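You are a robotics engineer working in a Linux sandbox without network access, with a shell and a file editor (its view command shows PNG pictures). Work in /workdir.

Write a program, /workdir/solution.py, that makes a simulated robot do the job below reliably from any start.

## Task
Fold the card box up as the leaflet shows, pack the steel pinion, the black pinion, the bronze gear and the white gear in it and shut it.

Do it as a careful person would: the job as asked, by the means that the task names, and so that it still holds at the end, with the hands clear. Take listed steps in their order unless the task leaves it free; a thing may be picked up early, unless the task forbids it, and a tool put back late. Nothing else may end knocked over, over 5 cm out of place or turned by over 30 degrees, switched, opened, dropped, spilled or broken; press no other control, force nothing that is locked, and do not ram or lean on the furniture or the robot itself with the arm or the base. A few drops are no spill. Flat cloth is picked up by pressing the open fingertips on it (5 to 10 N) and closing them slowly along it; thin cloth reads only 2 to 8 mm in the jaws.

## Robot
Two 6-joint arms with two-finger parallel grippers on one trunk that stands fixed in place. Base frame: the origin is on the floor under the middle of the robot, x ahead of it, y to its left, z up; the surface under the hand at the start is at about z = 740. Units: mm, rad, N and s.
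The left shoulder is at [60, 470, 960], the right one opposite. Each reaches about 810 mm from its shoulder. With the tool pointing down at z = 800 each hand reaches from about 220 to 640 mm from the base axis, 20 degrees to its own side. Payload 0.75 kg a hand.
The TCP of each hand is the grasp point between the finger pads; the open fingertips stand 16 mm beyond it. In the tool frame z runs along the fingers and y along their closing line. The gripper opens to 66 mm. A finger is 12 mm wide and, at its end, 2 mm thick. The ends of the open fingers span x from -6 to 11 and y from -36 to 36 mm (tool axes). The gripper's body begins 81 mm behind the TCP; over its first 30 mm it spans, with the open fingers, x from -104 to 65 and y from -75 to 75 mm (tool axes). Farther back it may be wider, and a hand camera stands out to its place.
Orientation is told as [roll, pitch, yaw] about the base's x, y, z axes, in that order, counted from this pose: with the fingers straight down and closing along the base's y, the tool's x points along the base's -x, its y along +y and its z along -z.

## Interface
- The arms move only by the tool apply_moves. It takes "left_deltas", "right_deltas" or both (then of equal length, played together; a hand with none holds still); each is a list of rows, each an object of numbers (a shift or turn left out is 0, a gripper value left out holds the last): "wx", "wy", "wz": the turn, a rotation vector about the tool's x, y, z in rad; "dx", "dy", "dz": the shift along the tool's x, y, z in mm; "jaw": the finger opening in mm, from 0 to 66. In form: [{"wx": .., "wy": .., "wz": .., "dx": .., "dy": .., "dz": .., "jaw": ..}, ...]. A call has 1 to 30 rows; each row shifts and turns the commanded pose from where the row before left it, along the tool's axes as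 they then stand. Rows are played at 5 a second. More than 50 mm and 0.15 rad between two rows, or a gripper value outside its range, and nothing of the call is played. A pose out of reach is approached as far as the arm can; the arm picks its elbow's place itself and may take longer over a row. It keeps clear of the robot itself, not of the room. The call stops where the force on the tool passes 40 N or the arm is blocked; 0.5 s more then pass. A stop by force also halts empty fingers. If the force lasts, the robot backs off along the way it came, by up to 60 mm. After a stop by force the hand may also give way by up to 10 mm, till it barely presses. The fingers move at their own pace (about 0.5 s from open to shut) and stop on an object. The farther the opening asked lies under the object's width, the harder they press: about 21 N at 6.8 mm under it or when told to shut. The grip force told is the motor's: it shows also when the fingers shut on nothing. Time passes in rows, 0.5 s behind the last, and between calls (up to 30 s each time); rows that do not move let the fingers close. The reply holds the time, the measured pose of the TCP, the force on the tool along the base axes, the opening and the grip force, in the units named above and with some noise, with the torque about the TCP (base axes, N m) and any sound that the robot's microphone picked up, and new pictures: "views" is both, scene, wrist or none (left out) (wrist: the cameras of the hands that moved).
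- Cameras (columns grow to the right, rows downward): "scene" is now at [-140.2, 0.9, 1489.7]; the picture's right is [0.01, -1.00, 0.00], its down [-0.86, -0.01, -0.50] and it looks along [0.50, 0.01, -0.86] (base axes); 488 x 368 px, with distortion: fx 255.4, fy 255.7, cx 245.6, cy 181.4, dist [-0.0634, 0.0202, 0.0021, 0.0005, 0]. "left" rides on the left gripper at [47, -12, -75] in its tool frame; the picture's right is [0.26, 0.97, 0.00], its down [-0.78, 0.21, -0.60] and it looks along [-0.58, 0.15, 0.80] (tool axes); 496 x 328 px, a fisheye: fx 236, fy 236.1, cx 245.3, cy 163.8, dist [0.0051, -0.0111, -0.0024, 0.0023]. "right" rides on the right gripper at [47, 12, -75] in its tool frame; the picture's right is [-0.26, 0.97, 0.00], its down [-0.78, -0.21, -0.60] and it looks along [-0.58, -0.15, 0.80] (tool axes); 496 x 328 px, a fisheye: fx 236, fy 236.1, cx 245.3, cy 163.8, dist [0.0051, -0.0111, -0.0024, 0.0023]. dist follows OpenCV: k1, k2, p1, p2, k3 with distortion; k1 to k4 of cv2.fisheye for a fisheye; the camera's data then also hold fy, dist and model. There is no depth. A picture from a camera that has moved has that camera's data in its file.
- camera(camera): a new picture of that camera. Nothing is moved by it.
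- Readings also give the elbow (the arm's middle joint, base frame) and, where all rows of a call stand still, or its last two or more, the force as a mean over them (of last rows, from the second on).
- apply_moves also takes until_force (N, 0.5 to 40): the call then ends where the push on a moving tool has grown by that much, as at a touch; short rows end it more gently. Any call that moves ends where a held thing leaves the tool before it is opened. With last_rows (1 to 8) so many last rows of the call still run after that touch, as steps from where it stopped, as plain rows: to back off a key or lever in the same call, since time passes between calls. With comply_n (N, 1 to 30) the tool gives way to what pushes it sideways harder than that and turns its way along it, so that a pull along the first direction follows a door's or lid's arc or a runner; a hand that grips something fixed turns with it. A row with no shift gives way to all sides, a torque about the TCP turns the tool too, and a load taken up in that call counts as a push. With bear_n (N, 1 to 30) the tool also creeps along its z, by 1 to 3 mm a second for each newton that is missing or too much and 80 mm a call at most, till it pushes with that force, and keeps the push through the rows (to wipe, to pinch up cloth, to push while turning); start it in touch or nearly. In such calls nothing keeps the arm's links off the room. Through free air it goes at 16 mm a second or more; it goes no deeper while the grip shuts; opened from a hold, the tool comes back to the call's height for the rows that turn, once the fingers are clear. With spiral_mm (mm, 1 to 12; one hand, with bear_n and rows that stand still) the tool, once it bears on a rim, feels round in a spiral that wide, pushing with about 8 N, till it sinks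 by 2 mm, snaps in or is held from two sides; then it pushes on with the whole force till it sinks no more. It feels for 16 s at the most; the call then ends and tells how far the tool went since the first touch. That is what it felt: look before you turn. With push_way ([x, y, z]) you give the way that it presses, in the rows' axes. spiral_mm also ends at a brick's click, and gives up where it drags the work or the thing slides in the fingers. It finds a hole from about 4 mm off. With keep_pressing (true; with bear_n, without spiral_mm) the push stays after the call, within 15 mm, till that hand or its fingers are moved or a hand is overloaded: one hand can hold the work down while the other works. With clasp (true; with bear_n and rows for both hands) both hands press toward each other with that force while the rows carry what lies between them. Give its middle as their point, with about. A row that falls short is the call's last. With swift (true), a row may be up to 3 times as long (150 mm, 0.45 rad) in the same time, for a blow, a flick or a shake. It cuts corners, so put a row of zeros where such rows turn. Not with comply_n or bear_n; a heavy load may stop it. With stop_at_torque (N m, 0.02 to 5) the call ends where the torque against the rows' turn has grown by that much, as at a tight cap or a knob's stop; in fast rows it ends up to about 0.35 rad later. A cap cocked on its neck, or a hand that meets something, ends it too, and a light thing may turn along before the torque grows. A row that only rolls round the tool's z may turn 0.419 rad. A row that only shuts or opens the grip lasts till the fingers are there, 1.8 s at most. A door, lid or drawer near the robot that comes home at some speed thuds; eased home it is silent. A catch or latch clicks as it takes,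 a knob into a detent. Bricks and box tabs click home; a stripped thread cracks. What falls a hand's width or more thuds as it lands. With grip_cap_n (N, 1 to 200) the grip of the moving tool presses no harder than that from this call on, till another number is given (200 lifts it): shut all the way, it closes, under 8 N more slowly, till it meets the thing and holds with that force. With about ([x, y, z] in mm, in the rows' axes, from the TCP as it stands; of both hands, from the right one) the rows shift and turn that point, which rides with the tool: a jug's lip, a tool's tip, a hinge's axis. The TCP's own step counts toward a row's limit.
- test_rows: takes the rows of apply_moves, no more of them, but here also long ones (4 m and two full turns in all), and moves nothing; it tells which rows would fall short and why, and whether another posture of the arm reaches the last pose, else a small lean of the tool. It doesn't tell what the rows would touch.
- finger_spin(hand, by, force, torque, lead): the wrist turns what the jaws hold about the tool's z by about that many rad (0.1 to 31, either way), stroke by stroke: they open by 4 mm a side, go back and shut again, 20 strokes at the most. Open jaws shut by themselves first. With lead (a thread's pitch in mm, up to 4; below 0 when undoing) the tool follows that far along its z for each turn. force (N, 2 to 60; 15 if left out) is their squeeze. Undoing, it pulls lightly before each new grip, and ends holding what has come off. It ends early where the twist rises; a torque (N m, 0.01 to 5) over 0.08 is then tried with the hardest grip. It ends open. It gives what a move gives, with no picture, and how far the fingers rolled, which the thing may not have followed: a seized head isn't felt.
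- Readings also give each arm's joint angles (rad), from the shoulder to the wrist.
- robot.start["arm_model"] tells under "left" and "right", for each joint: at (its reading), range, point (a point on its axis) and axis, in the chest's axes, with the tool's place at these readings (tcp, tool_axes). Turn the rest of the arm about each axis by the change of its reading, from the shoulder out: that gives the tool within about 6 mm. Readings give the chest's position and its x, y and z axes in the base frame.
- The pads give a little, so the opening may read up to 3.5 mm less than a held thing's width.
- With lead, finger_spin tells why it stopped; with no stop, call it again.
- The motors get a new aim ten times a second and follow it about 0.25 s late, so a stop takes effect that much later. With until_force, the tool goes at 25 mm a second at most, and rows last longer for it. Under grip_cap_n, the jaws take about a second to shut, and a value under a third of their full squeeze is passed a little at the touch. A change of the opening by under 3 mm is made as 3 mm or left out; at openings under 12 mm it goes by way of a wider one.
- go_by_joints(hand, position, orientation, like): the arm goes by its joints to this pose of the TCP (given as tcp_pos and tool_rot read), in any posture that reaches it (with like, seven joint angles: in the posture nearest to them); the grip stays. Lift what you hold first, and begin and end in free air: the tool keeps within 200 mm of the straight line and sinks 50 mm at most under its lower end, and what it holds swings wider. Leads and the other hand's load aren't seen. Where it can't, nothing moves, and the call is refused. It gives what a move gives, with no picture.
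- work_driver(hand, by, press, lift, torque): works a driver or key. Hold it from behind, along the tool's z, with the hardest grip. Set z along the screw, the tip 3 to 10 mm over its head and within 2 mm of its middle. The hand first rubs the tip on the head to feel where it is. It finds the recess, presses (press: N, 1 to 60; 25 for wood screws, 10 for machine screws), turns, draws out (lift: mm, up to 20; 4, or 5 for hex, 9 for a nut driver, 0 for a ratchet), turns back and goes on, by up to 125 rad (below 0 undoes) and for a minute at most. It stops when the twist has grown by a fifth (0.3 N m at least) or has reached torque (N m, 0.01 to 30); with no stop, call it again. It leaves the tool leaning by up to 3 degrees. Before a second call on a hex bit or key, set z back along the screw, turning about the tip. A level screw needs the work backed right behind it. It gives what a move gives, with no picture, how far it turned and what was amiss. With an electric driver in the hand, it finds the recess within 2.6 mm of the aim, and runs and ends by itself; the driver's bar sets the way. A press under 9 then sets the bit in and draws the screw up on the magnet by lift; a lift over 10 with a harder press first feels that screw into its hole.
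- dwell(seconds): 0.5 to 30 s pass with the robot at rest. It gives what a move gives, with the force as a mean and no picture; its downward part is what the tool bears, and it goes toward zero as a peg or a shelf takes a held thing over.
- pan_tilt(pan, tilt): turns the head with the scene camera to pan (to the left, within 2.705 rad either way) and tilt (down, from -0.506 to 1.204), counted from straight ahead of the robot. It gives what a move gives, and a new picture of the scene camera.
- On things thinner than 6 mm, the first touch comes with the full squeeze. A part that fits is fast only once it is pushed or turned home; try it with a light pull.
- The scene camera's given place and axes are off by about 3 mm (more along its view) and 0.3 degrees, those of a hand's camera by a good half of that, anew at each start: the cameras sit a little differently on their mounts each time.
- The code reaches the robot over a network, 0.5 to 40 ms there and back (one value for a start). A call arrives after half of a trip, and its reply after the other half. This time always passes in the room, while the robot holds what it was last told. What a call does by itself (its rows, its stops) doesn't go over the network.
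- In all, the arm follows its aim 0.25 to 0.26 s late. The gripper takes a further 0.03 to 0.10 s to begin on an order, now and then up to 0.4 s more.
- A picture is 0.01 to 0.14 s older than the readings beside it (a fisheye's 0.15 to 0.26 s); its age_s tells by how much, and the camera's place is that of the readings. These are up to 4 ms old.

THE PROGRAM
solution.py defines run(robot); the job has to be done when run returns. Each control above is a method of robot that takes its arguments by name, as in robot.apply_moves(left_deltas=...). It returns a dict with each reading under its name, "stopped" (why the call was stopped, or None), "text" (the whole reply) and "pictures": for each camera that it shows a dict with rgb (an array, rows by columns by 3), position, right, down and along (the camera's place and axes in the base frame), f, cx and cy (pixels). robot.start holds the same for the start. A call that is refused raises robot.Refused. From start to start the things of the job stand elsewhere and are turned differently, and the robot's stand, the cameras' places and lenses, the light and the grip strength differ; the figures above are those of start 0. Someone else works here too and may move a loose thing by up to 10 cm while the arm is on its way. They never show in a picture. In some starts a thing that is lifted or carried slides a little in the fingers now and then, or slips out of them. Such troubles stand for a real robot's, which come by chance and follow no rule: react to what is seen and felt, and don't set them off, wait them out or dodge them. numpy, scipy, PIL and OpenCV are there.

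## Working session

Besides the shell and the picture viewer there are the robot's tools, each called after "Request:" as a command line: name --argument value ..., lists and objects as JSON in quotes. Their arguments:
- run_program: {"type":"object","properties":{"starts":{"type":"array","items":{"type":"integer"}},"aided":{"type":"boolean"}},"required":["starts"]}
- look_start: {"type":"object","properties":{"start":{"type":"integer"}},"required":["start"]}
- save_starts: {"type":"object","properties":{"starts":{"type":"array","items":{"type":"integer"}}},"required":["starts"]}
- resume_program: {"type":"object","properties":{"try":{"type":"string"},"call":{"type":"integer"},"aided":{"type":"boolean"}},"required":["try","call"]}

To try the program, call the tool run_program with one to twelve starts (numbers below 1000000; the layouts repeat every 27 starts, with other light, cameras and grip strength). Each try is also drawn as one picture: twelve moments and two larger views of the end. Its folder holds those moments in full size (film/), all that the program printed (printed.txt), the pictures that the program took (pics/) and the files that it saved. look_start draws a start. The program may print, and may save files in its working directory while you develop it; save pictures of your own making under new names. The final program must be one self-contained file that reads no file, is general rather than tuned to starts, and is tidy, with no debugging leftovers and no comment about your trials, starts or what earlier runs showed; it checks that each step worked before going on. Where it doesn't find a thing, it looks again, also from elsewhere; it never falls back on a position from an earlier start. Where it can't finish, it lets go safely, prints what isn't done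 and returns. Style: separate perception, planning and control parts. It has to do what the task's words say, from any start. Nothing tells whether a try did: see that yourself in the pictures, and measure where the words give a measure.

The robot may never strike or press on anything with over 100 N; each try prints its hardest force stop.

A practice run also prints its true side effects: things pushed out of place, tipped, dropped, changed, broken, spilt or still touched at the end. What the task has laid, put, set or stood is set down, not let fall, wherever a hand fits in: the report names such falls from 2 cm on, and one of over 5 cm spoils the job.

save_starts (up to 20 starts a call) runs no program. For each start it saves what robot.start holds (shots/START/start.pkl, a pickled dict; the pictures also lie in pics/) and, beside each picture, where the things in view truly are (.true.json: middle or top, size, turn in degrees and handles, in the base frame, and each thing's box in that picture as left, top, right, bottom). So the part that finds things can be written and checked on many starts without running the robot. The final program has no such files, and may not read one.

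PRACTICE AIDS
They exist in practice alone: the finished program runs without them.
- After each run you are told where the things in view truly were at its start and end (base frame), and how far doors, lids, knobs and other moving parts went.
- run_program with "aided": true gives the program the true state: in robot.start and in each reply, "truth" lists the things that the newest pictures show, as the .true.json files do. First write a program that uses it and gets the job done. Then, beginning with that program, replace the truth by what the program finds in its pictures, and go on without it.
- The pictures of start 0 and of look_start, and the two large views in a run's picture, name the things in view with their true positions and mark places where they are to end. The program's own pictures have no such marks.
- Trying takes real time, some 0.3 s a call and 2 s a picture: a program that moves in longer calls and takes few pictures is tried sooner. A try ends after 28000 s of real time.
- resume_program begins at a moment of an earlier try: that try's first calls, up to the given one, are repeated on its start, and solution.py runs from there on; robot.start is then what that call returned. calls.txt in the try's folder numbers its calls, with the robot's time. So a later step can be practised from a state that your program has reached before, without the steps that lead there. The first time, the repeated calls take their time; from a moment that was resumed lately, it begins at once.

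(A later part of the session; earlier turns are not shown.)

```bash
cd /workdir && cat src/e_job.py
```

```text
# ----------------------------------------------------------------------------
# The job
# ----------------------------------------------------------------------------
class Job:
    """The leaflet's steps. Each begins and ends with the hands at home and is checked by a look."""

    def __init__(self, robot):
        self.rig = Rig(robot)
        self.box = None
        self.scene = None
        self.doing = "finding the box"
        self.unsure = {}
        self.presses = 0
        self.packed = []
        self.fallen = []

    def do(self):
        self.survey()
        self.fold()
        self.pack()
        self.close()

    def fold(self):
        for side in SIDES:
            self.attempt(f"folding the {side} side up", lambda: self.fold_side(side), self.over(f"{side} side", 84), 6)
        for end in ENDS:
            self.attempt(f"folding the {end} ears in", lambda: self.fold_ears(end), lambda: not self.open_ears(end))
        self.attempt("raising the front wall", self.raise_front, self.over("front", 28), 6)
        self.attempt("locking the front wall", self.lock_front, self.is_locked)
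        self.attempt("raising the back wall", self.raise_back, self.over("back", 25))
        for side in SIDES:
            self.attempt(f"folding the {side} wing", lambda: self.fold_wing(side), self.over(f"{side} wing", 76))
        self.attempt("folding the flap", self.fold_flap, self.over("flap", 48))

    def pack(self):
        self.attempt("packing the gears", self.pack_one, lambda: len(self.packed) == GEAR_COUNT, 14)

    def close(self):
        self.attempt("shutting the lid", self.shut, self.is_shut)

    def give_up(self):
        try:
            self.let_go()
        except Failure as problem:
            print(f"The hands could not be drawn back ({problem}).")

    def over(self, crease, least):
        return lambda: self.box.angles[crease] > least

    def attempt(self, name, action, done, tries=4):
        """Act and look until the step is done. An action marks the creases that it works on."""
        outer, self.doing = self.doing, name
        for _ in range(tries):
            if done():
                break
            try:
                action()
            except Failure as problem:
                print(f"{name}: {problem}")
            self.let_go()
            self.look(self.unsure)
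            self.unsure = {}
        if not done():
            raise Hopeless("it did not work in several tries")
        self.doing = outer

    # Looking

    def find_blank(self):
        """Look for the flat blank with the head, turning it if need be."""
        for pan, tilt in ((0, 0.95), (0.4, 0.95), (-0.4, 0.95)):
            self.rig.turn_head(pan, tilt)
            scene = self.rig.picture("scene")
            box, agree = fit_box([scene], search_box(scene, Box((350, 0, 0)), range(-72, 73, 4)))
            if agree > 60:
                return scene, box
        raise Hopeless("the blank is not in sight")

    def survey(self):
        """Find the blank and calibrate arms and cameras on it."""
        rig = self.rig
        rig.go({hand: [home(hand)] for hand in HANDS})
        for hand in HANDS:
            rig.anchor(hand)
        for _ in range(3):
            scene, box = self.find_blank()
            views = [scene]
            for hand in HANDS:
                views += [rig.picture(hand, [pose]) for pose in survey_poses(hand, box)]
                rig.go({hand: [home(hand)]}, 300)
            if distance(self.find_blank()[1].pose, box.pose)[0] > 3:
                continue
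            self.box, mounts, flaws, agree = calibrate(views, box)
            if np.median(agree) > 60:
                rig.calibrate(mounts, flaws)
                return self.look()
        raise Hopeless("the pictures of the blank do not agree")

    def inspect(self, point, lean=-22, far=300):
        """A picture of a point of the box frame by the nearer hand, from above or, with the
        fingers leaning forward, from the robot's side."""
        target = apply(self.box.pose, point)
        hand = gear_hand(target)
        pose, over_home = viewpoint(hand, target, attitude(0, lean), far), home(hand)
        over_home[2, 3] = max(over_home[2, 3], pose[2, 3])
        view = self.rig.picture(hand, [over_home, pose])
        self.rig.go({hand: [over_home, home(hand)]}, 300)
        return view

    def look(self, hoped=None):
        """Update the box; `hoped` gives the angles hoped for at the creases just worked on."""
        hoped, before = hoped or {}, self.box
        for pan in (None, 0.4, -0.4):
            if pan:
                self.rig.turn_head(pan, 0.95)
            self.scene = self.rig.picture("scene")
            box, agree = find_box([self.scene], before, hoped)
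            if agree > 60:
                break
        else:
            raise Hopeless("the box is not to be seen")
        self.box = box
        if any(name.endswith((" side", " ear")) for name in hoped):
            closer = self.inspect((0, 70 * np.sign(box.place[1]), 0))
        elif max(hoped.get("front", 0), hoped.get("lid", 0)) > 80:
            closer = self.inspect((60, -80, 50), 25)
        else:
            return
        closer.single_out(box)
        self.box = find_box([self.scene, closer], Box(box.place, before.angles), hoped)[0]

    def approach(self, paths, speed=250.0):
        """Go near the box and make sure that nobody has moved it meanwhile."""
        self.rig.go(paths, speed)
        if not is_there(self.rig.picture("scene"), self.box):
            raise Failure("the box has been moved")

    def tip(self, hand, finger=None):
        """Where the fingertips' middle, or the tip on the side `finger`, is in the box frame."""
        arm = self.rig.arms[hand]
        pose = np.linalg.inv(self.box.pose) @ arm.pose
        across = 0.0 if finger is None else np.sign(pose[:3, 1] @ finger) * arm.jaw / 2
        return apply(pose, (TIP_X, across, TIP))

    def slid(self, hand):
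        """How far the box has taken a hand along that presses on it."""
        arm = self.rig.arms[hand]
        return (apply(arm.pose, TIP * EZ) - apply(arm.target, TIP * EZ)) @ self.box.pose[:3, :3] * (1, 1, 0)

    # Holding and moving the box

    def hold(self, hand, y, rotation, force):
        """Press the box's floor on the table with shut fingers."""
        rig, box = self.rig, self.box
        self.approach({hand: [at(box, (0, y - 40 * np.sign(rotation[1, 2]), 110), rotation, jaw=0)]})
        rig.go({hand: [at(box, (0, y, 60), rotation), at(box, (0, y, 16), rotation)]})
        rig.touch({hand: [at(box, (0, y, 7), rotation)]})
        rig.play({hand: [Step(push=-force * EZ)]}, 100)

    def let_go(self):
        """Ease off, open the fingers, back out and go home."""
        rig = self.rig
        for hand in sorted(HANDS, key=lambda hand: -rig.arms[hand].push[2]):
            arm = rig.arms[hand]
            if distance(arm.target, home(hand))[0] < 10:
                continue
            grips = arm.opening > arm.jaw + 1
            rig.play({hand: [Step(push=FREE, jaw=min(OPEN, arm.opening + 14) if grips else None)]}, rest=2)
            arm.resync()
            rig.go({hand: way_home(hand, arm.target, self.box.folded(self.unsure))}, 300)
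        for hand in HANDS:
            rig.anchor(hand)

    def bring(self, name):
        """Slide the blank to a work place, with no gear in its way."""
        for _ in range(5):
            self.clear_gears()
            shift, swing = distance(self.box.pose, Box(WORK[name]).pose)
            if shift < 12 and swing < 0.05:
                return
            self.drag(Box(WORK[name], self.box.angles))
            self.let_go()
            self.look()
        raise Failure("the blank does not slide into place")

    def drag(self, end):
        rig, start = self.rig, self.box
        spots = drag_spots(start, end)

        def over(box, hand, height):
            return drag_pose(box, hand, spots[hand], height)

        self.approach({hand: [Step(over(start, hand, 90), 0)] for hand in HANDS})
        rig.go({hand: [over(start, hand, 16)] for hand in HANDS})
        rig.touch({hand: [over(start, hand, 6)] for hand in HANDS}, 7)
        paths = {hand: [] for hand in HANDS}
        for hand, path in paths.items():
            off = rig.arms[hand].target @ np.linalg.inv(over(start, hand, 0))
            for place in np.linspace(start.place, end.place, 7)[1:]:
                way = over(Box(place), hand, 0)[:3, 3] - over(start, hand, 0)[:3, 3]
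                pull = 2.5 * way / max(np.linalg.norm(way), 5)
                path.append(Step(off @ over(Box(place), hand, 0), push=pull - 7 * EZ))
        rig.play(paths, 70, rest=1, together=True)
        rig.play({hand: [Step(push=FREE), frame(position=30 * EZ) @ rig.arms[hand].target] for hand in HANDS})
        self.box = end

    # Gears

    def pick(self, hand, gear, rotation, floor=0.0, jaw=56):
        """Take a gear by its hub, the fingertips resting on its disc; gives where it was."""
        def over(height):
            return gear_pose(gear, floor + height, rotation)

        rig = self.rig
        view = rig.picture(hand, [Step(over(75), OPEN)])
        seen = [other for other in find_gears(view, self.box) if np.linalg.norm(other - gear) < 18]
        if not seen:
            raise Failure("the gear is no longer there")
        gear = gear + (seen[0] - gear) * np.interp(lean_of(rotation), (20, 34), (0.6, 0.1))
        rig.go({hand: [Step(over(60), jaw), over(15.5)]}, 120, 2)
        rig.play({hand: [Step(jaw=31)]}, rest=1)
        rig.touch({hand: [over(DISC + 1)]}, 4)
        rig.play({hand: [Step(jaw=0, push=-2 * EZ)]}, rest=3)
        if not self.holds_gear(hand):
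            raise Failure("no gear is in the fingers")
        rig.arms[hand].settle()
        return gear

    def holds_gear(self, hand):
        return 14 < self.rig.arms[hand].opening < 54

    def put(self, hand, rotation, way, floor):
        """Carry the gear through (point, height of its underside) and set it down at the end."""
        rig, spot = self.rig, way[-1][0]
        path = [Step(gear_pose(point, DISC + height, rotation), push=FREE) for point, height in way]
        rig.go({hand: path + [gear_pose(spot, DISC + floor + 7, rotation)]}, 150, 2)
        if not self.holds_gear(hand):
            raise Failure("the gear has left the fingers")
        rig.touch({hand: [gear_pose(spot, DISC + floor + 1, rotation)]}, 5)
        rig.play({hand: [Step(jaw=rig.arms[hand].opening + 12, push=FREE)]}, rest=3)
        rig.go({hand: [gear_pose(spot, 85, rotation)]}, 150)

    def carry(self, hand, rotation, way, floor=0.0):
        """Put the gear at the end of its way, or back at the start if the arm is stopped."""
        try:
            self.put(hand, rotation, way, floor)
        except Failure:
            arm = self.rig.arms[hand]
            if self.holds_gear(hand) and arm.jaw == 0:
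                gaps = [np.linalg.norm(vec(*point, TABLE + DISC + height) - arm.pose[:3, 3]) for point, height in way]
                self.put(hand, rotation, way[int(np.argmin(gaps))::-1], 0.0)
            raise

    def park(self, gear):
        hand = gear_hand(gear)
        rotation = picking_attitude(hand, gear)
        spot = parking_spot(hand, gear, rotation, *bare_spots(self.scene, self.box), swept_area(self.box))
        gear = self.pick(hand, gear, rotation)
        self.carry(hand, rotation, [(gear, LOW), (spot, LOW)])

    def clear_gears(self):
        """Set aside the gears that lie in the card's way."""
        def in_the_way():
            area = swept_area(self.box)
            gears = [gear for gear in find_gears(self.scene, self.box) if area.query(gear)[0] < 44
                     or abs(gear[1]) < 300]
            return sorted(gears, key=lambda gear: -abs(gear[1]))

        self.attempt("setting the gears aside", lambda: self.park(in_the_way()[0]), lambda: not in_the_way(), 12)

    def loose_gears(self, views):
        """The gears in the box that were not set down there, in its frame, and those outside it."""
        inside, outside = [], []
        for view in views:
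            for gear in find_gears(view, self.box):
                local = apply(np.linalg.inv(self.box.pose), (*gear, TABLE))[:2]
                if np.abs(local).max() > 80:
                    outside.append(gear)
                elif all(np.linalg.norm(local - other) > 25 for other in self.packed + inside):
                    inside.append(local)
        return inside, outside

    def pack_one(self):
        self.fetch()
        inside, outside = self.loose_gears([self.scene])
        if not inside and not outside:
            points = ((78, -20, 0), (230, 260, 0), (230, -120, 0), (0, -260, 0))
            inside, outside = self.loose_gears([self.inspect(point, far=390) for point in points])
        if inside:
            return self.reseat(inside[0])
        if not outside:
            raise Failure("no gear is in sight")
        gear = min(outside, key=lambda gear: abs(gear[1]))
        hand = gear_hand(gear)
        rotation = gear_attitude(hand, self.box.place[:2], PACK_LEAN)
        if not reaches(hand, gear, rotation):
            return self.park(gear)
        slot = free_slot(SLOTS[hand], self.packed)
        gear = self.pick(hand, gear, rotation)
        self.carry(hand, rotation, packing_way(self.box, hand, gear, slot), CARD)
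        self.packed.append(slot)

    def reseat(self, local):
        """Set a gear that has slipped into the box properly in a slot, if the fingers have room."""
        tried = sum(np.linalg.norm(local - other) < 25 for other in self.fallen)
        self.fallen.append(local)
        if tried < 2 and np.abs(local - (0, 3)).max() < 43:
            rotation = gear_attitude("right", self.box.place[:2], PACK_LEAN)
            slot = free_slot(sorted(SLOTS["right"], key=lambda slot: np.linalg.norm(slot - local)), self.packed)
            gear, spot = (apply(self.box.pose, (*point, 0))[:2] for point in (local, slot))
            gear = self.pick("right", gear, rotation, CARD, 36)
            self.carry("right", rotation, [(gear, LOW + CARD), (spot, LOW + CARD)], CARD)
            local = slot
        self.packed.append(local)

    # Leaflet steps 2 and 3: side walls and ears

    def set_down(self, foot, out, rotation, force):
        """Set the right hand's outer fingertip on the table, open, at a point of the box frame."""
        def finger(height):
            return at(self.box, foot + height * EZ, rotation, out, OPEN)

        self.rig.go({"right": [finger(45), finger(15)]}, 200, 2)
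        self.rig.touch({"right": [finger(5)]}, force)

    def pry(self, hinge, out, width, rotation, upto):
        """Raise a flat panel by friction on its edge until it keeps a gap. The left fingers
        rest on the floor and first slide the card against the right fingertip. Gives where
        the panel's hinge has been felt to be."""
        rig, box, holder = self.rig, self.box, self.rig.arms["left"]
< truncated lines 333-346 >
        rig.play({"right": [on_edge(0, 10)], "left": [Step(push=9 * way - 25 * EZ)]}, 50, rest=1)
        for rise in (2, 5, 9, 13, *np.arange(15, width - 3, 2.0)):
            rig.play({"right": [on_edge(rise)]}, 20)
            reach = self.tip("right", out) - hinge
            if np.hypot(reach @ out, reach[2]) < width - 15:
                raise Failure("the finger slipped off the edge")
            if reach[2] > width * np.sin(np.radians(upto)):
                break
        rig.wait(6)
        top = self.tip("right", out)
        hinge = top - np.sqrt(width ** 2 - reach[2] ** 2) * out - reach[2] * EZ
        clear = hinge + (width + 6) * out + reach[2] * EZ
        rig.play({"right": [finger(top, FREE), finger(clear)], "left": [Step(push=-22 * EZ)]}, 60)
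        holder.settle()
        return hinge

    def fold_side(self, side):
        """Pry a side wall up and sweep it far past upright, as the crease springs back."""
        self.bring(side)
        rig, box, out = self.rig, self.box, SIDES[side] * EX
        rotation, lean = PRYING[side]
        self.unsure = {f"{side} side": 90, f"{side} front ear": -25, f"{side} back ear": -25}

        def finger(angle, radius, push=FREE, jaw=OPEN):
            return at(box, hinge + radius * swung(out, angle)[0], rotation, out, jaw, push)

        def pressing(angle, lift, thrust):
            along, way = swung(out, angle)
            return lift * way - thrust * along

        rig.go({"right": [at(box, 60 * out + (0, -130, 100), rotation)]})
        self.hold("left", 16, leaning("left", lean), 7)
        hinge, start = 81.5 * out - 12 * EY, box.angles[f"{side} side"]
        if start < 7:
            hinge = self.pry(hinge, out, 53.5, rotation, 18)
        hinge = hinge - 18 * EY
        brace = [Step(push=6 * box.pose[:3, :3] @ out - 25 * EZ)]
        if start < 45:
            self.set_down(hinge + 56.5 * out, out, rotation, 5)
            scoop = [finger(a, 52, pressing(a, min(a / 4, 5), 12)) for a in (0, 1, 2, 3, 5, 8, 12, 16, 20, 25, 30)]
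            rig.play({"right": scoop, "left": brace}, 40, rest=1)
        else:
            rig.go({"right": [finger(60, 110), finger(start - 25, 48)], "left": brace}, 150)
        sweep = [finger(a - 2, np.interp(a, (30, 80), (52, 42)),
                        pressing(a, np.interp(a, (130, 148), (5, 10)), np.interp(a, (30, 70), (12, 0))),
                        np.interp(a, (50, 90), (OPEN, 26))) for a in (*range(40, 141, 10), 148) if a > start - 20]
        rig.play({"right": sweep}, 70, rest=1)
        for force in range(11, 26, 2):
            reach = self.tip("right", out) - hinge - self.slid("left")
            if np.degrees(np.arctan2(reach[2], reach @ out)) > SWEPT[side]:
                break
            rig.play({"right": [finger(152, 42, pressing(152, force, 0), 26)]}, 70)
        rig.arms["right"].settle()
        rig.wait(8, right=box.pose[:3, :3] @ pressing(152, 9, 0))
        back = [finger(a, 44, FREE, np.interp(a, (80, 125), (50, 26))) for a in (135, 120, 105, 90, 78)]
        rig.play({"right": back + [finger(82, 87, jaw=50)]})

    def open_ears(self, end):
        return [side for side in SIDES if self.box.angles[f"{side} {end} ear"] < 72]

    def twist(self, hand, grip, start, most, rest, seconds=6):
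        """With the open fingers astride a panel, grip it, bend it from `start` to `most`, let
        the crease set, ease it back to where it will rest and open the fingers."""
        rig = self.rig
        rig.play({hand: [Step(jaw=0)]}, rest=3)
        if rig.arms[hand].opening < 1:
            raise Failure("no card is in the fingers")
        try:
            rig.play({hand: [grip(a, 0, 4) for a in np.linspace(start, most, 15)[1:]]}, rest=1)
            rig.wait(seconds)
            rig.play({hand: [grip(a, 0, 0) for a in np.linspace(most, rest, 5)[1:]]}, 200)
        finally:
            rig.play({hand: [grip(rest, 26, 0)]}, rest=1)

    def fold_ears(self, end):
        self.bring(end)
        rig, box, away = self.rig, self.box, ENDS[end]
        hand, holder = HANDS[::away]
        self.hold(holder, -38 * away, leaning(holder, 26), 26)
        for side in self.open_ears(end):
            def grip(angle, jaw, force=0.0, high=30):
                return ear_grip(box, side, end, angle, jaw, high, force)

            ear = f"{side} {end} ear"
            start, self.unsure[ear] = box.angles[ear], 50
            rig.go({hand: [at(box, (30 * SIDES[side], 140 * away, 100), attitude(0))]})
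            rig.go({hand: [grip(start, 58, high=90), grip(start, 58, high=62)]}, 200, 3)
            rig.play({hand: [grip(start, 58), grip(max(start, 10), 20)]}, 100)
            self.twist(hand, grip, max(start, 10), 146, 88)
            self.unsure[ear] = 87
            rig.play({hand: [grip(88, 26, high=90)]})

    # Leaflet steps 4 and 5: front wall and inner wall

    def raise_front(self):
        self.bring("back")
        rig, box, out = self.rig, self.box, -EY
        self.unsure = {"front": 45, "rim": 8, "inner": 8}

        def finger(angle, radius, lean, jaw=40):
            return at(box, hinge + radius * swung(out, angle)[0], attitude(0, -10, lean), out, jaw, FREE)

        self.hold("left", 20, leaning("left", 26), 7)
        hinge, rotation = 81.5 * out, attitude(15, -13, 10)
        if sum(box.angles[name] for name in self.unsure) < 12:
            hinge = self.pry(138 * out, out, 55, rotation, 36) - 56.5 * out
        self.set_down(hinge + 127 * out, out, rotation, 5)
        rig.play({"right": [finger(3, 128, 12, OPEN), finger(1.5, 126, 35)]}, 120)
        rig.play({"right": [finger(a, r, 35) for a, r in ((1, 106), (5, 98), (14, 92), (25, 88))]}, 40, rest=1)
        rig.play({"right": [finger(a, 86, np.interp(a, (40, 100), (35, 24))) for a in range(35, 106, 10)]}, 80, rest=1)
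        rig.wait(5)
        rig.play({"right": [finger(a, 86, 24) for a in (90, 75, 60)] + [finger(68, 135, 20)]}, 120)

    def roll_front(self):
        """Roll the inner wall over the ears with one finger and draw it against them."""
        rig, box = self.rig, self.box
        front, bent = box.angles["front"], box.angles["rim"] + box.angles["inner"]

        def finger(y, z, lean, side=EY, push=None):
            return at(box, (0, y, z), attitude(0, -5, lean), side, OPEN, push)

        self.hold("left", 20, leaning("left", 26), 27)
        if bent < 60:
            rig.go({"right": [roll_finger(box, front - 5, 15, radius, 22, 0, back=15) for radius in (90, 22)]}, 200)
            way = [roll_finger(box, front + 2, max(23, bent), 22, 22, 0)]
        else:
            rig.go({"right": [finger(-175, 90, 45, -EY), finger(-175, 22, 45, -EY)]}, 200)
            way = [finger(-120, 22, 45, -EY), finger(-84, 30, 45, -EY), over_rim(box, bent + 3)]
        way += [roll_finger(box, *step) for step in ROLL if step[1] > bent]
        rig.play({"right": way, "left": [Step(push=box.pose[:3, :3] @ (0, -6, -27))]}, 50, rest=1)
        pull = [finger(y, 10, lean, push=(0, -force, lift)) for y, lean, force, lift in PULL]
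        brace = [Step(push=box.pose[:3, :3] @ (0, 0.6 * force, -27)) for _, _, force, _ in PULL]
        rig.play({"right": pull, "left": brace}, 40, together=True)
        rig.play({"right": [finger(-48, 14, 10), finger(-30, 70, 20), finger(-50, 120, 20)]}, 120)

    def lock_front(self):
        """Roll the wall over and at once press on its top, so that the tabs click into their slots."""
        rig, box, rotation = self.rig, self.box, attitude(-90, -5, -3)
        self.unsure = {"front": 90, "rim": 90, "inner": 90}
        if box.angles["front"] < 80:
            self.presses = rig.clicks = 0
            self.roll_front()
        else:
            self.approach({"right": [at(box, (0, -78, 100), rotation, jaw=20)]})
        rig.go({"right": [at(box, (0, -78, z), rotation, jaw=20) for z in (90, 66)]}, within=2)
        rig.touch({"right": [at(box, (0, -78, 60), rotation)]})
        for force in (12, 18, 24):
            rig.play({"right": [Step(push=-force * EZ)]}, 40, rest=2)
        self.presses += 1

    def is_locked(self):
        """The wall stands, and its tabs were heard or it has stood three presses."""
        return self.box.angles["front"] > 80 and self.presses >= (1 if self.rig.clicks >= 2 else 3)

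    # Leaflet steps 6 and 7: back wall, wings and flap

    def slide_tray(self):
        """Grip the locked front wall and slide the tray to where the lid is worked on; gives
        the hand's pose in the box frame."""
        rig, box, rotation = self.rig, self.box, attitude(0, -5)
        self.approach({"right": [at(box, (0, -78, 100), rotation, jaw=40)]})
        rig.go({"right": [at(box, (0, -78, 30), rotation)]}, within=2)
        rig.play({"right": [Step(jaw=0)]}, rest=3)
        if rig.arms["right"].opening < 3:
            raise Failure("the front wall is not in the fingers")
        grip = np.linalg.inv(box.pose) @ rig.arms["right"].target
        self.box = Box(WORK["lid"], box.angles)
        rig.play({"right": [self.box.pose @ grip]}, 60)
        return grip

    def fetch(self):
        """Slide the tray back if it has strayed."""
        shift, swing = distance(self.box.pose, Box(WORK["lid"]).pose)
        if shift > 30 or swing > 0.14:
            self.slide_tray()
            self.let_go()
            self.look()

    def raise_back(self):
        """Tip the tray by its front wall so that the lid leaves the table, and lift the lid."""
        grip = self.slide_tray()
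        rig, box = self.rig, self.box
        self.unsure = {"back": 40, "lid": 8, "flap": 0}

        def tipped(angle):
            edge, swing = vec(0, -83, 0), turn(EX * np.radians(angle))
            return box.pose @ frame(swing, edge - swing @ edge) @ grip

        def under(y, z):
            return at(box, (0, y, z), attitude(0, -10, -35), EY, OPEN)

        rig.go({"left": [under(350, 90), under(350, 10)]}, within=2)
        rig.play({"right": [tipped(5), tipped(10)]}, 50, rest=2)
        rig.play({"left": [under(305, 10)]}, 80, rest=1)
        rig.play({"right": [tipped(5), Step(tipped(0), push=-15 * EZ)]}, 50, rest=1)
        way = [lid_carry(box, back, min(0.7 * back, 18)) for back in (6, 10, 15, 22, *range(30, 91, 10))]
        rig.play({"left": way + [lid_carry(box, 90, 22)]}, 120, rest=1)
        rig.wait(6)
        rig.play({"left": [lid_carry(box, *angles) for angles in ((80, 18), (65, 12), (52, 8))]}, 120, rest=1)
        rig.go({"left": [frame(position=70 * EZ) @ rig.arms["left"].target]})

    def fold_wing(self, side):
        self.fetch()
        rig, box = self.rig, self.box
        self.unsure = {f"{side} wing": 89, "flap": -15, "back": box.angles["back"], "lid": box.angles["lid"]}
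        start = box.angles[f"{side} wing"]
        self.hold("right", 10, leaning("right", 26), 28)
        rig.go({"left": [wing_grip(box, side, start, 50, 215), wing_grip(box, side, start, 50)]}, 200, 3)
        self.twist("left", lambda angle, jaw, _: wing_grip(box, side, angle, jaw), start, 154, 90, 12)
        rig.play({"left": [wing_grip(box, side, 90, 26, 215)]})

    def fold_flap(self):
        self.fetch()
        rig, box = self.rig, self.box
        self.unsure = {"flap": 61, "back": box.angles["back"], "lid": box.angles["lid"]}
        start = box.angles["flap"]
        self.hold("right", 10, leaning("right", 26), 28)
        rig.go({"left": [flap_grip(box, start + 15, 50, 85), flap_grip(box, start, 50)]}, 200, 3)
        self.twist("left", lambda angle, jaw, _: flap_grip(box, angle, jaw), start, 110, 64)
        rig.play({"left": [flap_grip(box, 64, 30, 85), at(box, (0, 300, 240), attitude(0, -5, -30))]})

    # Leaflet step 8: the lid

    def is_shut(self):
        angles = self.box.angles
        tucked = min(angles[name] for name in ("flap", "near wing", "far wing")) > 65
        return tucked and angles["back"] > 82 and angles["back"] + angles["lid"] > 175

    def lower_lid(self):
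        """Set the back wall upright, against the right hand as a stop, and only then bend the
        lid down, or its wings would jam on the ears. The left hand keeps it there."""
        rig, box = self.rig, self.box
        back, lid = box.angles["back"], box.angles["lid"]

        def stop(y, z):
            return at(box, (0, y, z), attitude(0, -5, 45), EY, 0, FREE)

        if back + lid < 80:
            near = [behind_lid(box, back, lid, 200, 35), behind_lid(box, back, lid, 135, 20)]
            rise = [behind_lid(box, *way) for way in np.linspace((back, lid, 135), (88, lid + 12, 44), 8)]
        else:
            near = [behind_wall(box, back, 80), behind_wall(box, back, 25)]
            rise = [behind_wall(box, angle) for angle in np.linspace(back, 89, 5)]
        self.approach({"right": [stop(-115, 80)], "left": near[:1]}, 200)
        rig.go({"right": [stop(-95, 42), stop(-83, 42)], "left": near[1:]}, 200, 2)
        rig.play({"left": rise}, 70, rest=1)
        for angle in np.linspace(np.clip(lid + 13, 40, 55), 64, 4):
            rig.play({"left": [over_hinge(box, angle)], "right": [Step(push=7 * EY)]}, 40, rest=1)
            if distance(rig.arms["left"].pose, rig.arms["left"].target)[0] > 11:
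                raise Failure("a wing has caught on a side wall")
        rig.play({"left": [Step(push=FREE)], "right": [Step(push=FREE), stop(-125, 70)]}, 100)

    def tuck_flap(self):
        """Bend the flap well under the lid and lower it past the inner wall's edge."""
        rig, box = self.rig, self.box
        flap = min(box.angles["flap"], 75)
        rig.go({"right": [at(box, (0, -120, 170), attitude(0, -5, 10)), over_flap(box, 63, flap, 25),
                          over_flap(box, 63, flap, 6)]}, 200, 3)
        rig.play({"right": [over_flap(box, 64, max(flap, 65))]}, 40, rest=1)
        rig.play({"right": [over_flap(box, 64, angle, push=6 * EY) for angle in (80, 95, 108, 118)]}, 40, rest=2)
        rig.play({"right": [over_flap(box, *angles, push=6 * EY) for angles in ((72, 118), (78, 114))]}, 40, rest=2)
        rig.play({"right": [on_lid(box, 78, 22, 56), on_lid(box, 78, 4, 56), on_lid(box, 79, 4, 10)]}, 40)

    def shut(self):
        self.fetch()
        rig, angles = self.rig, self.box.angles
        self.unsure = {"back": 89, "lid": 91, "flap": 87, "near wing": 88, "far wing": 88}
        ajar = angles["back"] > 80 and angles["lid"] > 79
        if ajar:
            self.approach({"right": [on_lid(self.box, 68, 4, 10)]})
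        else:
            self.lower_lid()
            self.tuck_flap()
        rig.play({"right": [on_lid(self.box, 90.5 if ajar else 89.5, 4, 10)]}, 40, rest=2)
        rig.wait(6)
        if not ajar:
            rig.go({"left": [frame(position=(0, 60, 50)) @ rig.arms["left"].target]})


def run(robot):
    job = Job(robot)
    try:
        job.do()
        print("The box is folded, packed and shut.")
    except (Failure, Hopeless, robot.Refused) as problem:
        print(f"Not done: {job.doing} and all that follows it ({problem}).")
        job.give_up()
```

```bash
cd /workdir && cat src/d_plan.py
```

```text
# ----------------------------------------------------------------------------
# Planning: where the hands, the box and the gears go
# ----------------------------------------------------------------------------
SIDES = {"near": -1, "far": 1}
ENDS = {"front": -1, "back": 1}
# Places of the box at which both arms can work on a panel, clear of the robot's base plate.
WORK = {"near": (408, 45, 0), "far": (354, -80, 0), "front": (375, -45, 0), "back": (375, 45, 0),
        "lid": (360, 14, 0)}
# Per side wall: attitude of the prying hand (a low corner of its fingertip leads), holder's lean.
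PRYING = {"near": (attitude(105, 8, 15), 33), "far": (attitude(78, -12, 21), 28)}
SWEPT = {"near": 152, "far": 148}  # how far the fingertip has to go for a side to stay upright
# Rolling the inner wall over: front wall's angle, bend beyond it, fingertip's distance from the
# crease, lean, force and drag. Then drawing it in while its tabs scrape: y, lean, force and lift.
ROLL = ((70, 28, 20, 22, 3), (88, 32, 18, 24, 5), (90, 48, 17, 26, 8), (90, 62, 17, 26, 10),
        (88, 76, 17, 26, 11), (86, 90, 17, 24, 11), (85, 104, 19, 22, 10), (86, 118, 23, 20, 9, 2),
        (88, 132, 28, 16, 7, 3), (90, 142, 32, 16, 5, 3), (90, 144, 38, 16, 4, 2), (90, 144, 48, 10, 3, 2))
PULL = ((-54, 8, 5, 2), (-61, 6, 9, 3), (-65, 4, 14, 4), (-68, 2, 18, 4), (-70, 0, 22, 4),
        (-72, -2, 25, 3), (-72, -3.5, 25, 0), (-72, -4.5, 12, 0), (-68, -5, 0, 0))
SLOTS = {"left": vec((32, 33), (-32, 33), (-32, -24), (32, -24)),
         "right": vec((32, -24), (-32, -24), (-32, 33), (32, 33))}
GEAR_COUNT = 4
DISC = 11.0  # how thick a gear is beside its hub
REACH = 580.0  # from the shoulder to the wrist
PACK_LEAN = 12
LOW = 26.0  # gears are carried this high, just clear of the others


def at(box, point, rotation, finger=None, jaw=None, push=None):
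    """A step with the fingertips' middle, or the tip on the side `finger`, at a point of the
    box frame."""
    across = 0.0 if finger is None else np.sign(rotation[:, 1] @ finger) * jaw / 2
    force = None if push is None else box.pose[:3, :3] @ np.asarray(push, float)
    return Step(box.pose @ tip_pose(point, rotation, across), jaw, force)


def on(box, angles, panel, point):
    """Where a point of the flat blank is in the box frame with the creases at these angles."""
    return apply(box.folded(angles).panel_frames()[panel], point)


def axes(closing, fingers):
    return np.array([np.cross(closing, fingers), closing, fingers]).T


def between(a, b, degrees):
    return a * np.cos(np.radians(degrees)) + b * np.sin(np.radians(degrees))


def swung(out, degrees):
    """Direction of a panel that lay along `out` and is raised, and the way that it moves."""
    return between(out, EZ, degrees), between(EZ, -out, degrees)


def leaning(hand, lean, lean_x=0.0):
    """Fingers closing along x and pointing away from the hand's own side, its bulk outward."""
    s = side_of(hand)
    return attitude(90 * s, lean_x, -lean * s)


def stretch(hand, pose):
    return np.linalg.norm(apply(pose, -200 * EZ) - shoulder(hand))


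def home(hand):
    """Out of the head camera's sight of the work."""
    return tip_pose((300, 520 * side_of(hand), TABLE + 170), attitude(0))


def drawn_in(hand, pose, reach):
    """The pose, moved toward the shoulder as far as the arm's reach demands."""
    pose = pose.copy()
    while stretch(hand, pose) > reach:
        pose[:2, 3] += 5 * unit((shoulder(hand) - pose[:3, 3])[:2] * (0.3, 1))
    return pose


def way_home(hand, pose, box):
    """Up and out along the fingers, then over all the card that stands on the hand's side."""
    card = placed(box, ...)[0]
    tip = apply(pose, TIP * EZ)
    top = max([TABLE + 75, *card[(card[:, 1] - tip[1]) * side_of(hand) > -30, 2]])
    out = frame(position=np.clip(top + 30 - tip[2], 0, 90) * unit(EZ - pose[:3, 2])) @ pose
    over, end = out.copy(), home(hand)
    over[2, 3] = max(out[2, 3], top + 45)
    end[2, 3] = max(end[2, 3], over[2, 3])
    return [drawn_in(hand, out, REACH + 12), drawn_in(hand, over, REACH + 12), Step(end, OPEN), home(hand)]


def viewpoint(hand, target, rotation, far):
    """A pose within reach from which the hand's camera looks at a target from so far away."""
    s = side_of(hand)
    camera, sight = vec(47, -12 * s, -75), unit((-0.58, 0.15 * s, 0.8))
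    return drawn_in(hand, frame(rotation, target - rotation @ (camera + far * sight)), REACH - 20)


def survey_poses(hand, box):
    """Views of the blank with the wrist turned every way, which show up the arm's flaws."""
    s = side_of(hand)
    middle = np.maximum(apply(box.pose, (0, 60, 0)), (340, -np.inf, 0))
    views = ((0, -20, 0, 280, 20), (0, -20, 30, 240, 80), (90, 5, -15, 260, 20), (130, 10, -5, 260, -20),
             (90, -15, 15, 300, 80), (0, 10, 10, 290, 20), (-45, -10, 15, 240, 20), (-90, 0, 26, 230, 20),
             (-70, -15, 5, 270, -10), (0, -10, 40, 250, 20))
    return [viewpoint(hand, middle + s * aside * EY, attitude(-s * heading, lean_x, -s * lean_y), far)
            for heading, lean_x, lean_y, far, aside in views]


def drag_pose(box, hand, spot, height):
    return tip_pose(apply(box.pose, (*spot, height)), leaning(hand, 15, -10))


def drag_spots(start, end):
    """A spot on the flat card for each hand that it can reach all the way."""
    def merit(hand, spot):
        poses = [drag_pose(box, hand, spot, 0) for box in (start, end)]
        room = min(min(pose[0, 3] - 245, REACH - stretch(hand, pose)) for pose in poses)
        return min(room, 15) - 0.05 * abs(spot[0]) + 0.02 * abs(spot[1])

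    walled = max(start.angles["near side"], start.angles["far side"]) > 20
    rows = {"left": (150, 175, 200), "right": (-135,) if walled else (-30, -60, -110)}
    return {hand: max(((x, y) for x in range(-60, 61, 15) for y in rows[hand]),
                      key=lambda spot: merit(hand, spot)) for hand in HANDS}


def swept_area(box):
    """All that the card covers on its way to and between the work places."""
    places = [box.place + share * (WORK["near"] - box.place) for share in np.linspace(0, 1, 8)]
    for a, b in (("near", "far"), ("far", "front"), ("front", "back"), ("back", "lid")):
        places += list(np.linspace(WORK[a], WORK[b], 5))
    return cKDTree(np.vstack([apply(Box(place).pose, BORDER)[:, :2] for place in places]))


def gear_attitude(hand, point, lean):
    """Fingers leaning away from the shoulder, toward a point."""
    way = unit(point - shoulder(hand)[:2])
    return attitude(np.degrees(np.arctan2(way[1], way[0])), *(lean * way))


def lean_of(rotation):
    return np.degrees(np.arccos(-rotation[2, 2]))


def gear_pose(point, height, rotation):
    """The fingertips' lowest edge so high over a point of the table."""
    lowest = min(1, lean_of(rotation) / 20) * TIP_X * rotation[:, 0]
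    return tip_pose(vec(*point, TABLE + height) - lowest, rotation)


def reaches(hand, point, rotation):
    """Whether a hand gets to a gear, and above it, with neither elbow nor wrist straight."""
    poses = [gear_pose(point, height, rotation) for height in (DISC, 85)]
    limit = REACH - 10 + max(0, lean_of(rotation) - 30)
    return all(stretch(hand, pose) < limit and inverse(hand, pose)[4] > 0.2 for pose in poses)


def picking_attitude(hand, gear):
    """The least lean at which a hand reaches a gear."""
    for lean in range(PACK_LEAN, 51, 2):
        if reaches(hand, gear, gear_attitude(hand, gear, lean)):
            return gear_attitude(hand, gear, lean)
    raise Failure("a gear is out of reach")


def gear_hand(point):
    return "left" if point[1] > 0 else "right"


def parking_spot(hand, gear, rotation, spots, room, area):
    """Of the bare spots that the card never comes to, a roomy one near the hand's far corner."""
    x, y = (spots * (1, side_of(hand))).T
    usable = (x < 582) & (y > 300) & (y < 522) & (area.query(spots)[0] > 52)
    cost = np.hypot(x - 560, y - 460) + 4 * np.maximum(0, 62 - room)
    for spot in spots[usable][np.argsort(cost[usable])]:
        if all(reaches(hand, point, rotation) for point in np.linspace(spot, gear, 7)[:-1]):
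            return spot
    raise Failure("no room to set a gear aside")


def free_slot(slots, taken):
    """The first slot that has room for a gear, or else the roomiest."""
    return max(slots, key=lambda slot: min([50, *(np.linalg.norm(slot - other) for other in taken)]))


def packing_way(box, hand, gear, slot):
    """(point, height) from a gear to its slot: low over the table, round the lid, over a wall."""
    lane = [(185, 250), (178, 110), (135, 35)] if hand == "left" else [(slot[0], -128)]
    *lane, spot = (apply(box.pose, (*point, 0))[:2] for point in (*lane, slot))
    return [(point, LOW) for point in (gear, *lane)] + [(lane[-1], 68), (spot, 68)]


def ear_grip(box, side, end, angle, jaw, high=30, force=0.0):
    """The fingers across an ear from above, with the ear folded to this angle."""
    out, away = SIDES[side] * EX, ENDS[end] * EY
    up, inward = swung(out, np.interp(angle, (0, 45), (box.angles[f"{side} side"], 90)))
    fingers = between(-up, between(away, inward, max(angle, 10)), 8 if side == "near" else 5)
    closing = SIDES[side] * np.cross(between(away, inward, max(angle, 10)), up)
    point = 81.5 * out + 78.2 * away + 1.5 * EZ + high * up + 45 * between(away, inward, angle)
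    return at(box, point, axes(closing, fingers), jaw=jaw, push=force * between(away, inward, angle + 90))


def rolled(box, front, bend):
    """The inner wall's frame when it is bent by `bend` from the front wall."""
    rim = min(90, 0.58 * bend)
    return box.folded({"front": front, "rim": rim, "inner": bend - rim}).panel_frames()["inner"]


def roll_finger(box, front, bend, radius, lean, force, drag=0.0, back=0.0):
    """The leading fingertip on the inner wall, so far from its crease."""
    wall = rolled(box, front, bend)
    return at(box, apply(wall, (0, -141.4 - radius, -back)), attitude(0, -5, lean), EY, OPEN,
              force * wall[:3, 2] - drag * wall[:3, 1])


def over_rim(box, bend):
    """One finger keeps the front wall upright while the other rests on the inner wall."""
    return astride(box, apply(rolled(box, 90, bend), (0, -163.4, 0)), vec(0, -84, 30))


def lid_carry(box, back, lid):
    """The lower finger under the flap, with the back wall and the lid at these angles."""
    rotation = attitude(0, -10, -np.interp(back + lid, (55, 110), (35, 25)))
    inward = rotation[:, 2] if back + lid < 60 else -swung(EY, back + lid)[0]
    edge = on(box, {"back": back, "lid": lid}, "flap", (0, 330, 0))
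    return at(box, edge + 32 * inward, rotation, EY, np.interp(back, (40, 70), (OPEN, 28)))


def wing_grip(box, side, angle, jaw, along=115):
    """The fingers across a wing from the flap's end. They fold it to this angle and keep the
    lid steep enough for the wrist."""
    steeper = np.interp(angle, (30, 120), (0, max(0, 48 - box.angles["back"] - box.angles["lid"])))
    lid = box.folded({"back": box.angles["back"] + steeper}).panel_frames()["lid"]
    wing, normal = (lid[:3, :3] @ way for way in swung(SIDES[side] * EX, angle))
    lean = np.interp(angle, (60, 135), (8, 33 if side == "near" else 22))
    point = apply(lid, (77 * SIDES[side], 134.6 + along, CARD / 2)) + 33 * wing
    return at(box, point, axes(-normal, -between(lid[:3, 1], wing, lean)), jaw=jaw)


def flap_grip(box, angle, jaw, out=24):
    """The fingers across the flap, which they fold to this angle while they draw the lid back."""
    give = np.interp(angle, (40, 110), (0, 1))
    angles = {"flap": angle, "back": box.angles["back"] - 9 * give, "lid": box.angles["lid"] - 7 * give}
    flap = box.folded(angles).panel_frames()["flap"]
    fingers = -between(flap[:3, 1], -flap[:3, 0], np.interp(angle, (20, 110), (0, 25)))
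    return at(box, apply(flap, (0, 287.4 + out, CARD / 2)), axes(-flap[:3, 2], fingers), jaw=jaw)


def behind_lid(box, back, lid, up, gap=0.0):
    """The upper finger on the lid's outer face, so far up from its hinge."""
    point = on(box, {"back": back, "lid": lid}, "lid", (0, 134.6 + up, -gap))
    return at(box, point, attitude(0, -5, -60), -EY, 56, FREE)


def behind_wall(box, back, gap=0.0):
    """The shut fingers on the back wall's outer face, or so far behind it and higher."""
    point = on(box, {"back": back}, "back", (0, 121.5, 0)) + gap * vec(0, 1, 0.5)
    return at(box, point, attitude(0, -5, -48), -EY, 0, FREE)


def astride(box, inner, outer, push=FREE):
    """One fingertip at each of two points in the box's middle plane, `inner` nearer its middle."""
    line = inner - outer
    lean = np.degrees(np.arctan(line[2] / line[1]))
    return at(box, inner, attitude(0, -5, lean), line, min(OPEN, np.linalg.norm(line)), push)


def over_hinge(box, lid):
    """One finger keeps the back wall upright while the other bends the lid down."""
    angles = {"back": 90, "lid": lid}
    return astride(box, on(box, angles, "lid", (0, 179.6, 0)), on(box, angles, "back", (0, 121.5, 0)), -8 * EY)


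def over_flap(box, lid, flap, gap=0.0, push=FREE):
    """One finger holds the lid down while the other bends the flap in."""
    angles = {"back": 90, "lid": lid, "flap": flap}
    return astride(box, on(box, angles, "lid", (0, 250.6, -gap)), on(box, angles, "flap", (0, 315.4, -gap)), push)


def on_lid(box, lid, lean, jaw):
    point = on(box, {"back": 90, "lid": lid}, "lid", (0, 250.6, 0))
    return at(box, point, attitude(0, -5, lean), EY, jaw, FREE)
```

```bash
cd /workdir && cat src/c_control.py; sed -n 325,350p src/e_job.py
```

```text
# ----------------------------------------------------------------------------
# Control
# ----------------------------------------------------------------------------
# How far a joint's aim must lead it: against friction (rad), and against the arm's weight
# (rad for each m of the hand's lever).
FRICTION = vec(2.6, 19.0, 7.6, 2.0, 3.3, 2.8) / 1000
SAG = vec(0, 45, 14, 75, 25, 0) / 1000
STIFFNESS = vec(160, 300, 400, 85, 100, 80)  # N m per rad
HOLDING = 18.0  # a hand that stands and presses down this hard must not lose force to friction
OPEN = 66.0
FREE = np.zeros(3)


class Failure(Exception):
    """A try at a step went wrong."""


class Hopeless(Exception):
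    """There is no use in trying again."""


class Step:
    """A point of a path: true tool pose, finger opening and the force to press with."""

    def __init__(self, pose=None, jaw=None, push=None):
        self.pose, self.jaw, self.push = pose, jaw, push


class Arm:
    """One arm: its readings, its calibration and the pose that it is commanded to."""

    def __init__(self, hand, reply):
        self.hand = hand
        self.flaws = np.zeros(len(FLAWS))
        self.jaw = OPEN
        self.read(reply)
        self.halt()

    def read(self, reply):
        self.q = inverse(self.hand, read_pose(reply, self.hand))
        self.opening = reply[self.hand + "_opening"]
        self.force = np.array(reply[self.hand + "_ft_force"])

    @property
    def pose(self):
        return forward(self.hand, self.q, self.flaws)

    @property
    def target(self):
        return forward(self.hand, self.goal, self.flaws)

    def joints_for(self, pose):
        ideal = pose
        for _ in range(3):
            q = inverse(self.hand, ideal) - self.flaws[:6]
            ideal = pose @ np.linalg.inv(forward(self.hand, q, self.flaws)) @ forward(self.hand, q + self.flaws[:6])
        if q[2] < 0.27 or q[1] > 1.2 or not 0.1 < q[4] < 2.17 or max(abs(q[3]), abs(q[5])) > 3.02:
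            raise Failure(f"the {self.hand} arm cannot reach {np.round(pose[:3, 3])}")
        return q

    def aim_for(self, q, push):
        """The command that brings the joints to q against their friction and presses there."""
        before, way = self.goal + self.strain(self.push), np.linalg.norm(q - self.goal)
        self.bias *= np.exp(-way / 0.7)
        self.goal, self.push = q, push
        after = q + self.strain(push)
        if way < 1e-4 and push[2] < -HOLDING:
            before = q + self.strain(FREE)
        share = np.minimum(1, np.abs(after - before) / 0.003)
        self.lead += (np.sign(after - before) * FRICTION - self.lead) * share
        return forward(self.hand, after + self.lead + self.bias)

    def strain(self, push):
        """How far the joints give under the arm's weight and a push."""
        tip, hand = jacobian(self.hand, self.goal, (TIP * EZ, -110 * EZ)).transpose(1, 0, 2) / 1000
        return tip @ push / STIFFNESS + SAG * hand[:, 2]

    def row_to(self, aim, jaw):
        step = np.linalg.inv(self.aim) @ aim
        self.aim, self.jaw = aim, jaw
        values = [*step[:3, 3], *rotvec_of(step[:3, :3]), jaw]
        return dict(zip(("dx", "dy", "dz", "wx", "wy", "wz", "jaw"), map(float, values)))

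    def settle(self):
        """Go on from where the tool has come to rest."""
        self.goal = self.q.copy()

    def resync(self):
        """Go on from where the tool is, with the command as it stands."""
        self.settle()
        self.bias = inverse(self.hand, self.aim) - self.q - self.lead - self.strain(self.push)

    def halt(self):
        """At the start and after a stop the robot commands about what holds the arm where it is."""
        self.settle()
        self.push, self.lead, self.bias = np.zeros(3), np.zeros(6), np.zeros(6)
        self.aim = forward(self.hand, self.q + 0.8 * self.strain(FREE))
        self.anchored = False


class Rig:
    """Moves both arms along paths of true tool poses and takes pictures."""

    def __init__(self, robot):
        self.robot = robot
        self.reply = robot.start
        self.arms = {hand: Arm(hand, robot.start) for hand in HANDS}
        self.mounts = {name: np.eye(4) for name in CAMERAS}
        self.gains = {}
        self.clicks = 0

    def take(self, reply):
        self.reply = reply
        self.clicks += reply["text"].partition("heard:")[2].partition("\n")[0].count("click")
        for arm in self.arms.values():
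            arm.read(reply)

    def play(self, paths, speed=150.0, rest=0, together=False):
        """Run {hand: [pose or Step, ...]} and so many rows at rest; fails if the arms are stopped.

        With `together` the hands reach each of their steps at the same time.
        """
        legs = {hand: self._legs(hand, path, speed) for hand, path in paths.items()}
        if together:
            counts = np.max([[leg[2] for leg in way] for way in legs.values()], 0)
            legs = {hand: [(a, b, n) for (a, b, _), n in zip(way, counts)] for hand, way in legs.items()}
        tracks = {hand: self._track(hand, way) for hand, way in legs.items()}
        count = max(map(len, tracks.values())) + rest
        for track in tracks.values():
            track += track[-1:] * (count - len(track))
        rows = {hand: [] for hand in paths}
        for k in range(count):
            moves = {}
            for hand, track in tracks.items():
                arm, (q, jaw, push) = self.arms[hand], track[k]
                moves[hand] = (arm.aim, arm.aim_for(q, push), jaw)
            parts = int(np.max([np.divide(distance(a, b), (48, 0.145))
                                for a, b, _ in moves.values()])) + 1
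            for hand, (a, b, jaw) in moves.items():
                rows[hand] += [self.arms[hand].row_to(blend(a, b, (i + 1) / parts), jaw)
                               for i in range(parts)]
            if max(map(len, rows.values())) > 26 or k == count - 1:
                self._send(rows)
                rows = {hand: [] for hand in paths}

    def _legs(self, hand, path, speed):
        """A path as (from, to, number of rows), with what its steps leave out filled in."""
        arm = self.arms[hand]
        legs, last = [], Step(arm.target, arm.jaw, arm.push)
        for step in path:
            step = step if isinstance(step, Step) else Step(step)
            step = Step(last.pose if step.pose is None else step.pose,
                        last.jaw if step.jaw is None else step.jaw,
                        last.push if step.push is None else np.asarray(step.push, float))
            shift, swing = distance(last.pose, step.pose)
            size = max(shift, swing * 280, 2 * np.linalg.norm(step.push - last.push))
            legs.append((last, step, max(1, int(np.ceil(size * 5 / speed - 0.01)))))
            last = step
        return legs

    def _track(self, hand, legs):
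        """Rows of (joints, jaw, push) along straight lines."""
        return [(self.arms[hand].joints_for(blend(a.pose, b.pose, share)),
                 a.jaw + share * (b.jaw - a.jaw), a.push + share * (b.push - a.push))
                for a, b, count in legs for share in np.arange(1, count + 1) / count]

    def _send(self, rows):
        self.take(self.robot.apply_moves(**{hand + "_deltas": r for hand, r in rows.items()}))
        if self.reply["stopped"] or "out of reach" in self.reply["text"]:
            for hand in HANDS if self.reply["stopped"] else rows:
                self.arms[hand].halt()
            raise Failure(self.reply["stopped"] or "a pose was out of reach")

    def go(self, paths, speed=250.0, within=None):
        """Move through free air, then correct until the fingertips are within so many mm."""
        self.play(paths, speed, rest=1 if within else 0)
        goals = {hand: self.arms[hand].target for hand in paths}
        for _ in range(4 if within else 0):
            off = {}
            for hand, goal in goals.items():
                arm = self.arms[hand]
                if np.linalg.norm(apply(arm.pose, EZ * TIP) - apply(goal, EZ * TIP)) > within:
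                    chance = 0.35 * (arm.goal - arm.q)  # this much of a miss will not repeat
                    arm.resync()
                    arm.bias -= chance
                    off[hand] = [goal]
            if not off:
                break
            self.play(off, speed, rest=1)

    def touch(self, paths, force=6.0):
        """End the paths just over a surface and settle the fingertips on it."""
        self.play({hand: path + [Step(push=-force * EZ)] for hand, path in paths.items()}, 60, rest=1)
        for hand in paths:
            self.arms[hand].settle()

    def wait(self, seconds, **pushes):
        """Keep still, with the commands in the middle of the joints' friction so that nothing creeps."""
        rows = {}
        for hand, arm in self.arms.items():
            arm.lead, arm.push = np.zeros(6), pushes.get(hand, arm.push)
            rows[hand] = [arm.row_to(arm.aim_for(arm.goal, arm.push), arm.jaw)]
        self._send(rows)
        self.take(self.robot.dwell(seconds=seconds))

    def anchor(self, hand):
        """In free air, give the arm's command outright; rows only tell how it changes."""
        arm = self.arms[hand]
        if not arm.anchored:
            angles = Rotation.from_matrix(arm.aim[:3, :3] @ TOOL_DOWN.T).as_euler("xyz")
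            self.take(self.robot.go_by_joints(hand=hand, position=arm.aim[:3, 3].tolist(),
                                              orientation=angles.tolist(),
                                              like=list(self.reply[hand + "_joint angles"])))
            arm.anchored = True

    def turn_head(self, pan, tilt):
        self.take(self.robot.pan_tilt(pan=pan, tilt=tilt))

    def calibrate(self, mounts, flaws):
        self.mounts = mounts
        for hand, arm in self.arms.items():
            arm.flaws = flaws[hand]

    def picture(self, name, path=None):
        """A view; a hand first goes along a path and comes to rest, as its pictures lag."""
        if path:
            self.play({name: path}, 300, rest=3)
        data = self.robot.camera(camera=name)["pictures"][name]
        if name not in self.gains:
            self.gains[name] = red_gain(data["rgb"])
        view = View(data, self.gains[name], name, self.arms[name].q if name in HANDS else None)
        view.pose = view.pose_for(self.mounts, {hand: arm.flaws for hand, arm in self.arms.items()})
        return view
        self.rig.go({"right": [finger(45), finger(15)]}, 200, 2)
        self.rig.touch({"right": [finger(5)]}, force)

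    def pry(self, hinge, out, width, rotation, upto):
        """Raise a flat panel by friction on its edge until it keeps a gap. The left fingers
        rest on the floor and first slide the card against the right fingertip. Gives where
        the panel's hinge has been felt to be."""
        rig, box, holder = self.rig, self.box, self.rig.arms["left"]

        def finger(point, push=None):
            return at(box, point, rotation, out, OPEN, push)

        def on_edge(rise, down=0.0):
            angle = np.degrees(np.arcsin(rise / width))
            along, way = swung(out, angle)
            return finger(hinge + (width - 1.5) * along, min(angle / 5, 5) * way - 13 * along - down * EZ)

        self.set_down(hinge + (width + 6) * out, out, rotation, 10)
        way = box.pose[:3, :3] @ out
        rig.play({"left": [Step(frame(position=11 * way) @ holder.target, push=4 * way - 7 * EZ)]}, 30, rest=1)
        holder.settle()
        hinge = self.tip("right", out) - width * out
        rig.play({"right": [on_edge(0, 10)], "left": [Step(push=9 * way - 25 * EZ)]}, 50, rest=1)
        for rise in (2, 5, 9, 13, *np.arange(15, width - 3, 2.0)):
            rig.play({"right": [on_edge(rise)]}, 20)
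            reach = self.tip("right", out) - hinge
```

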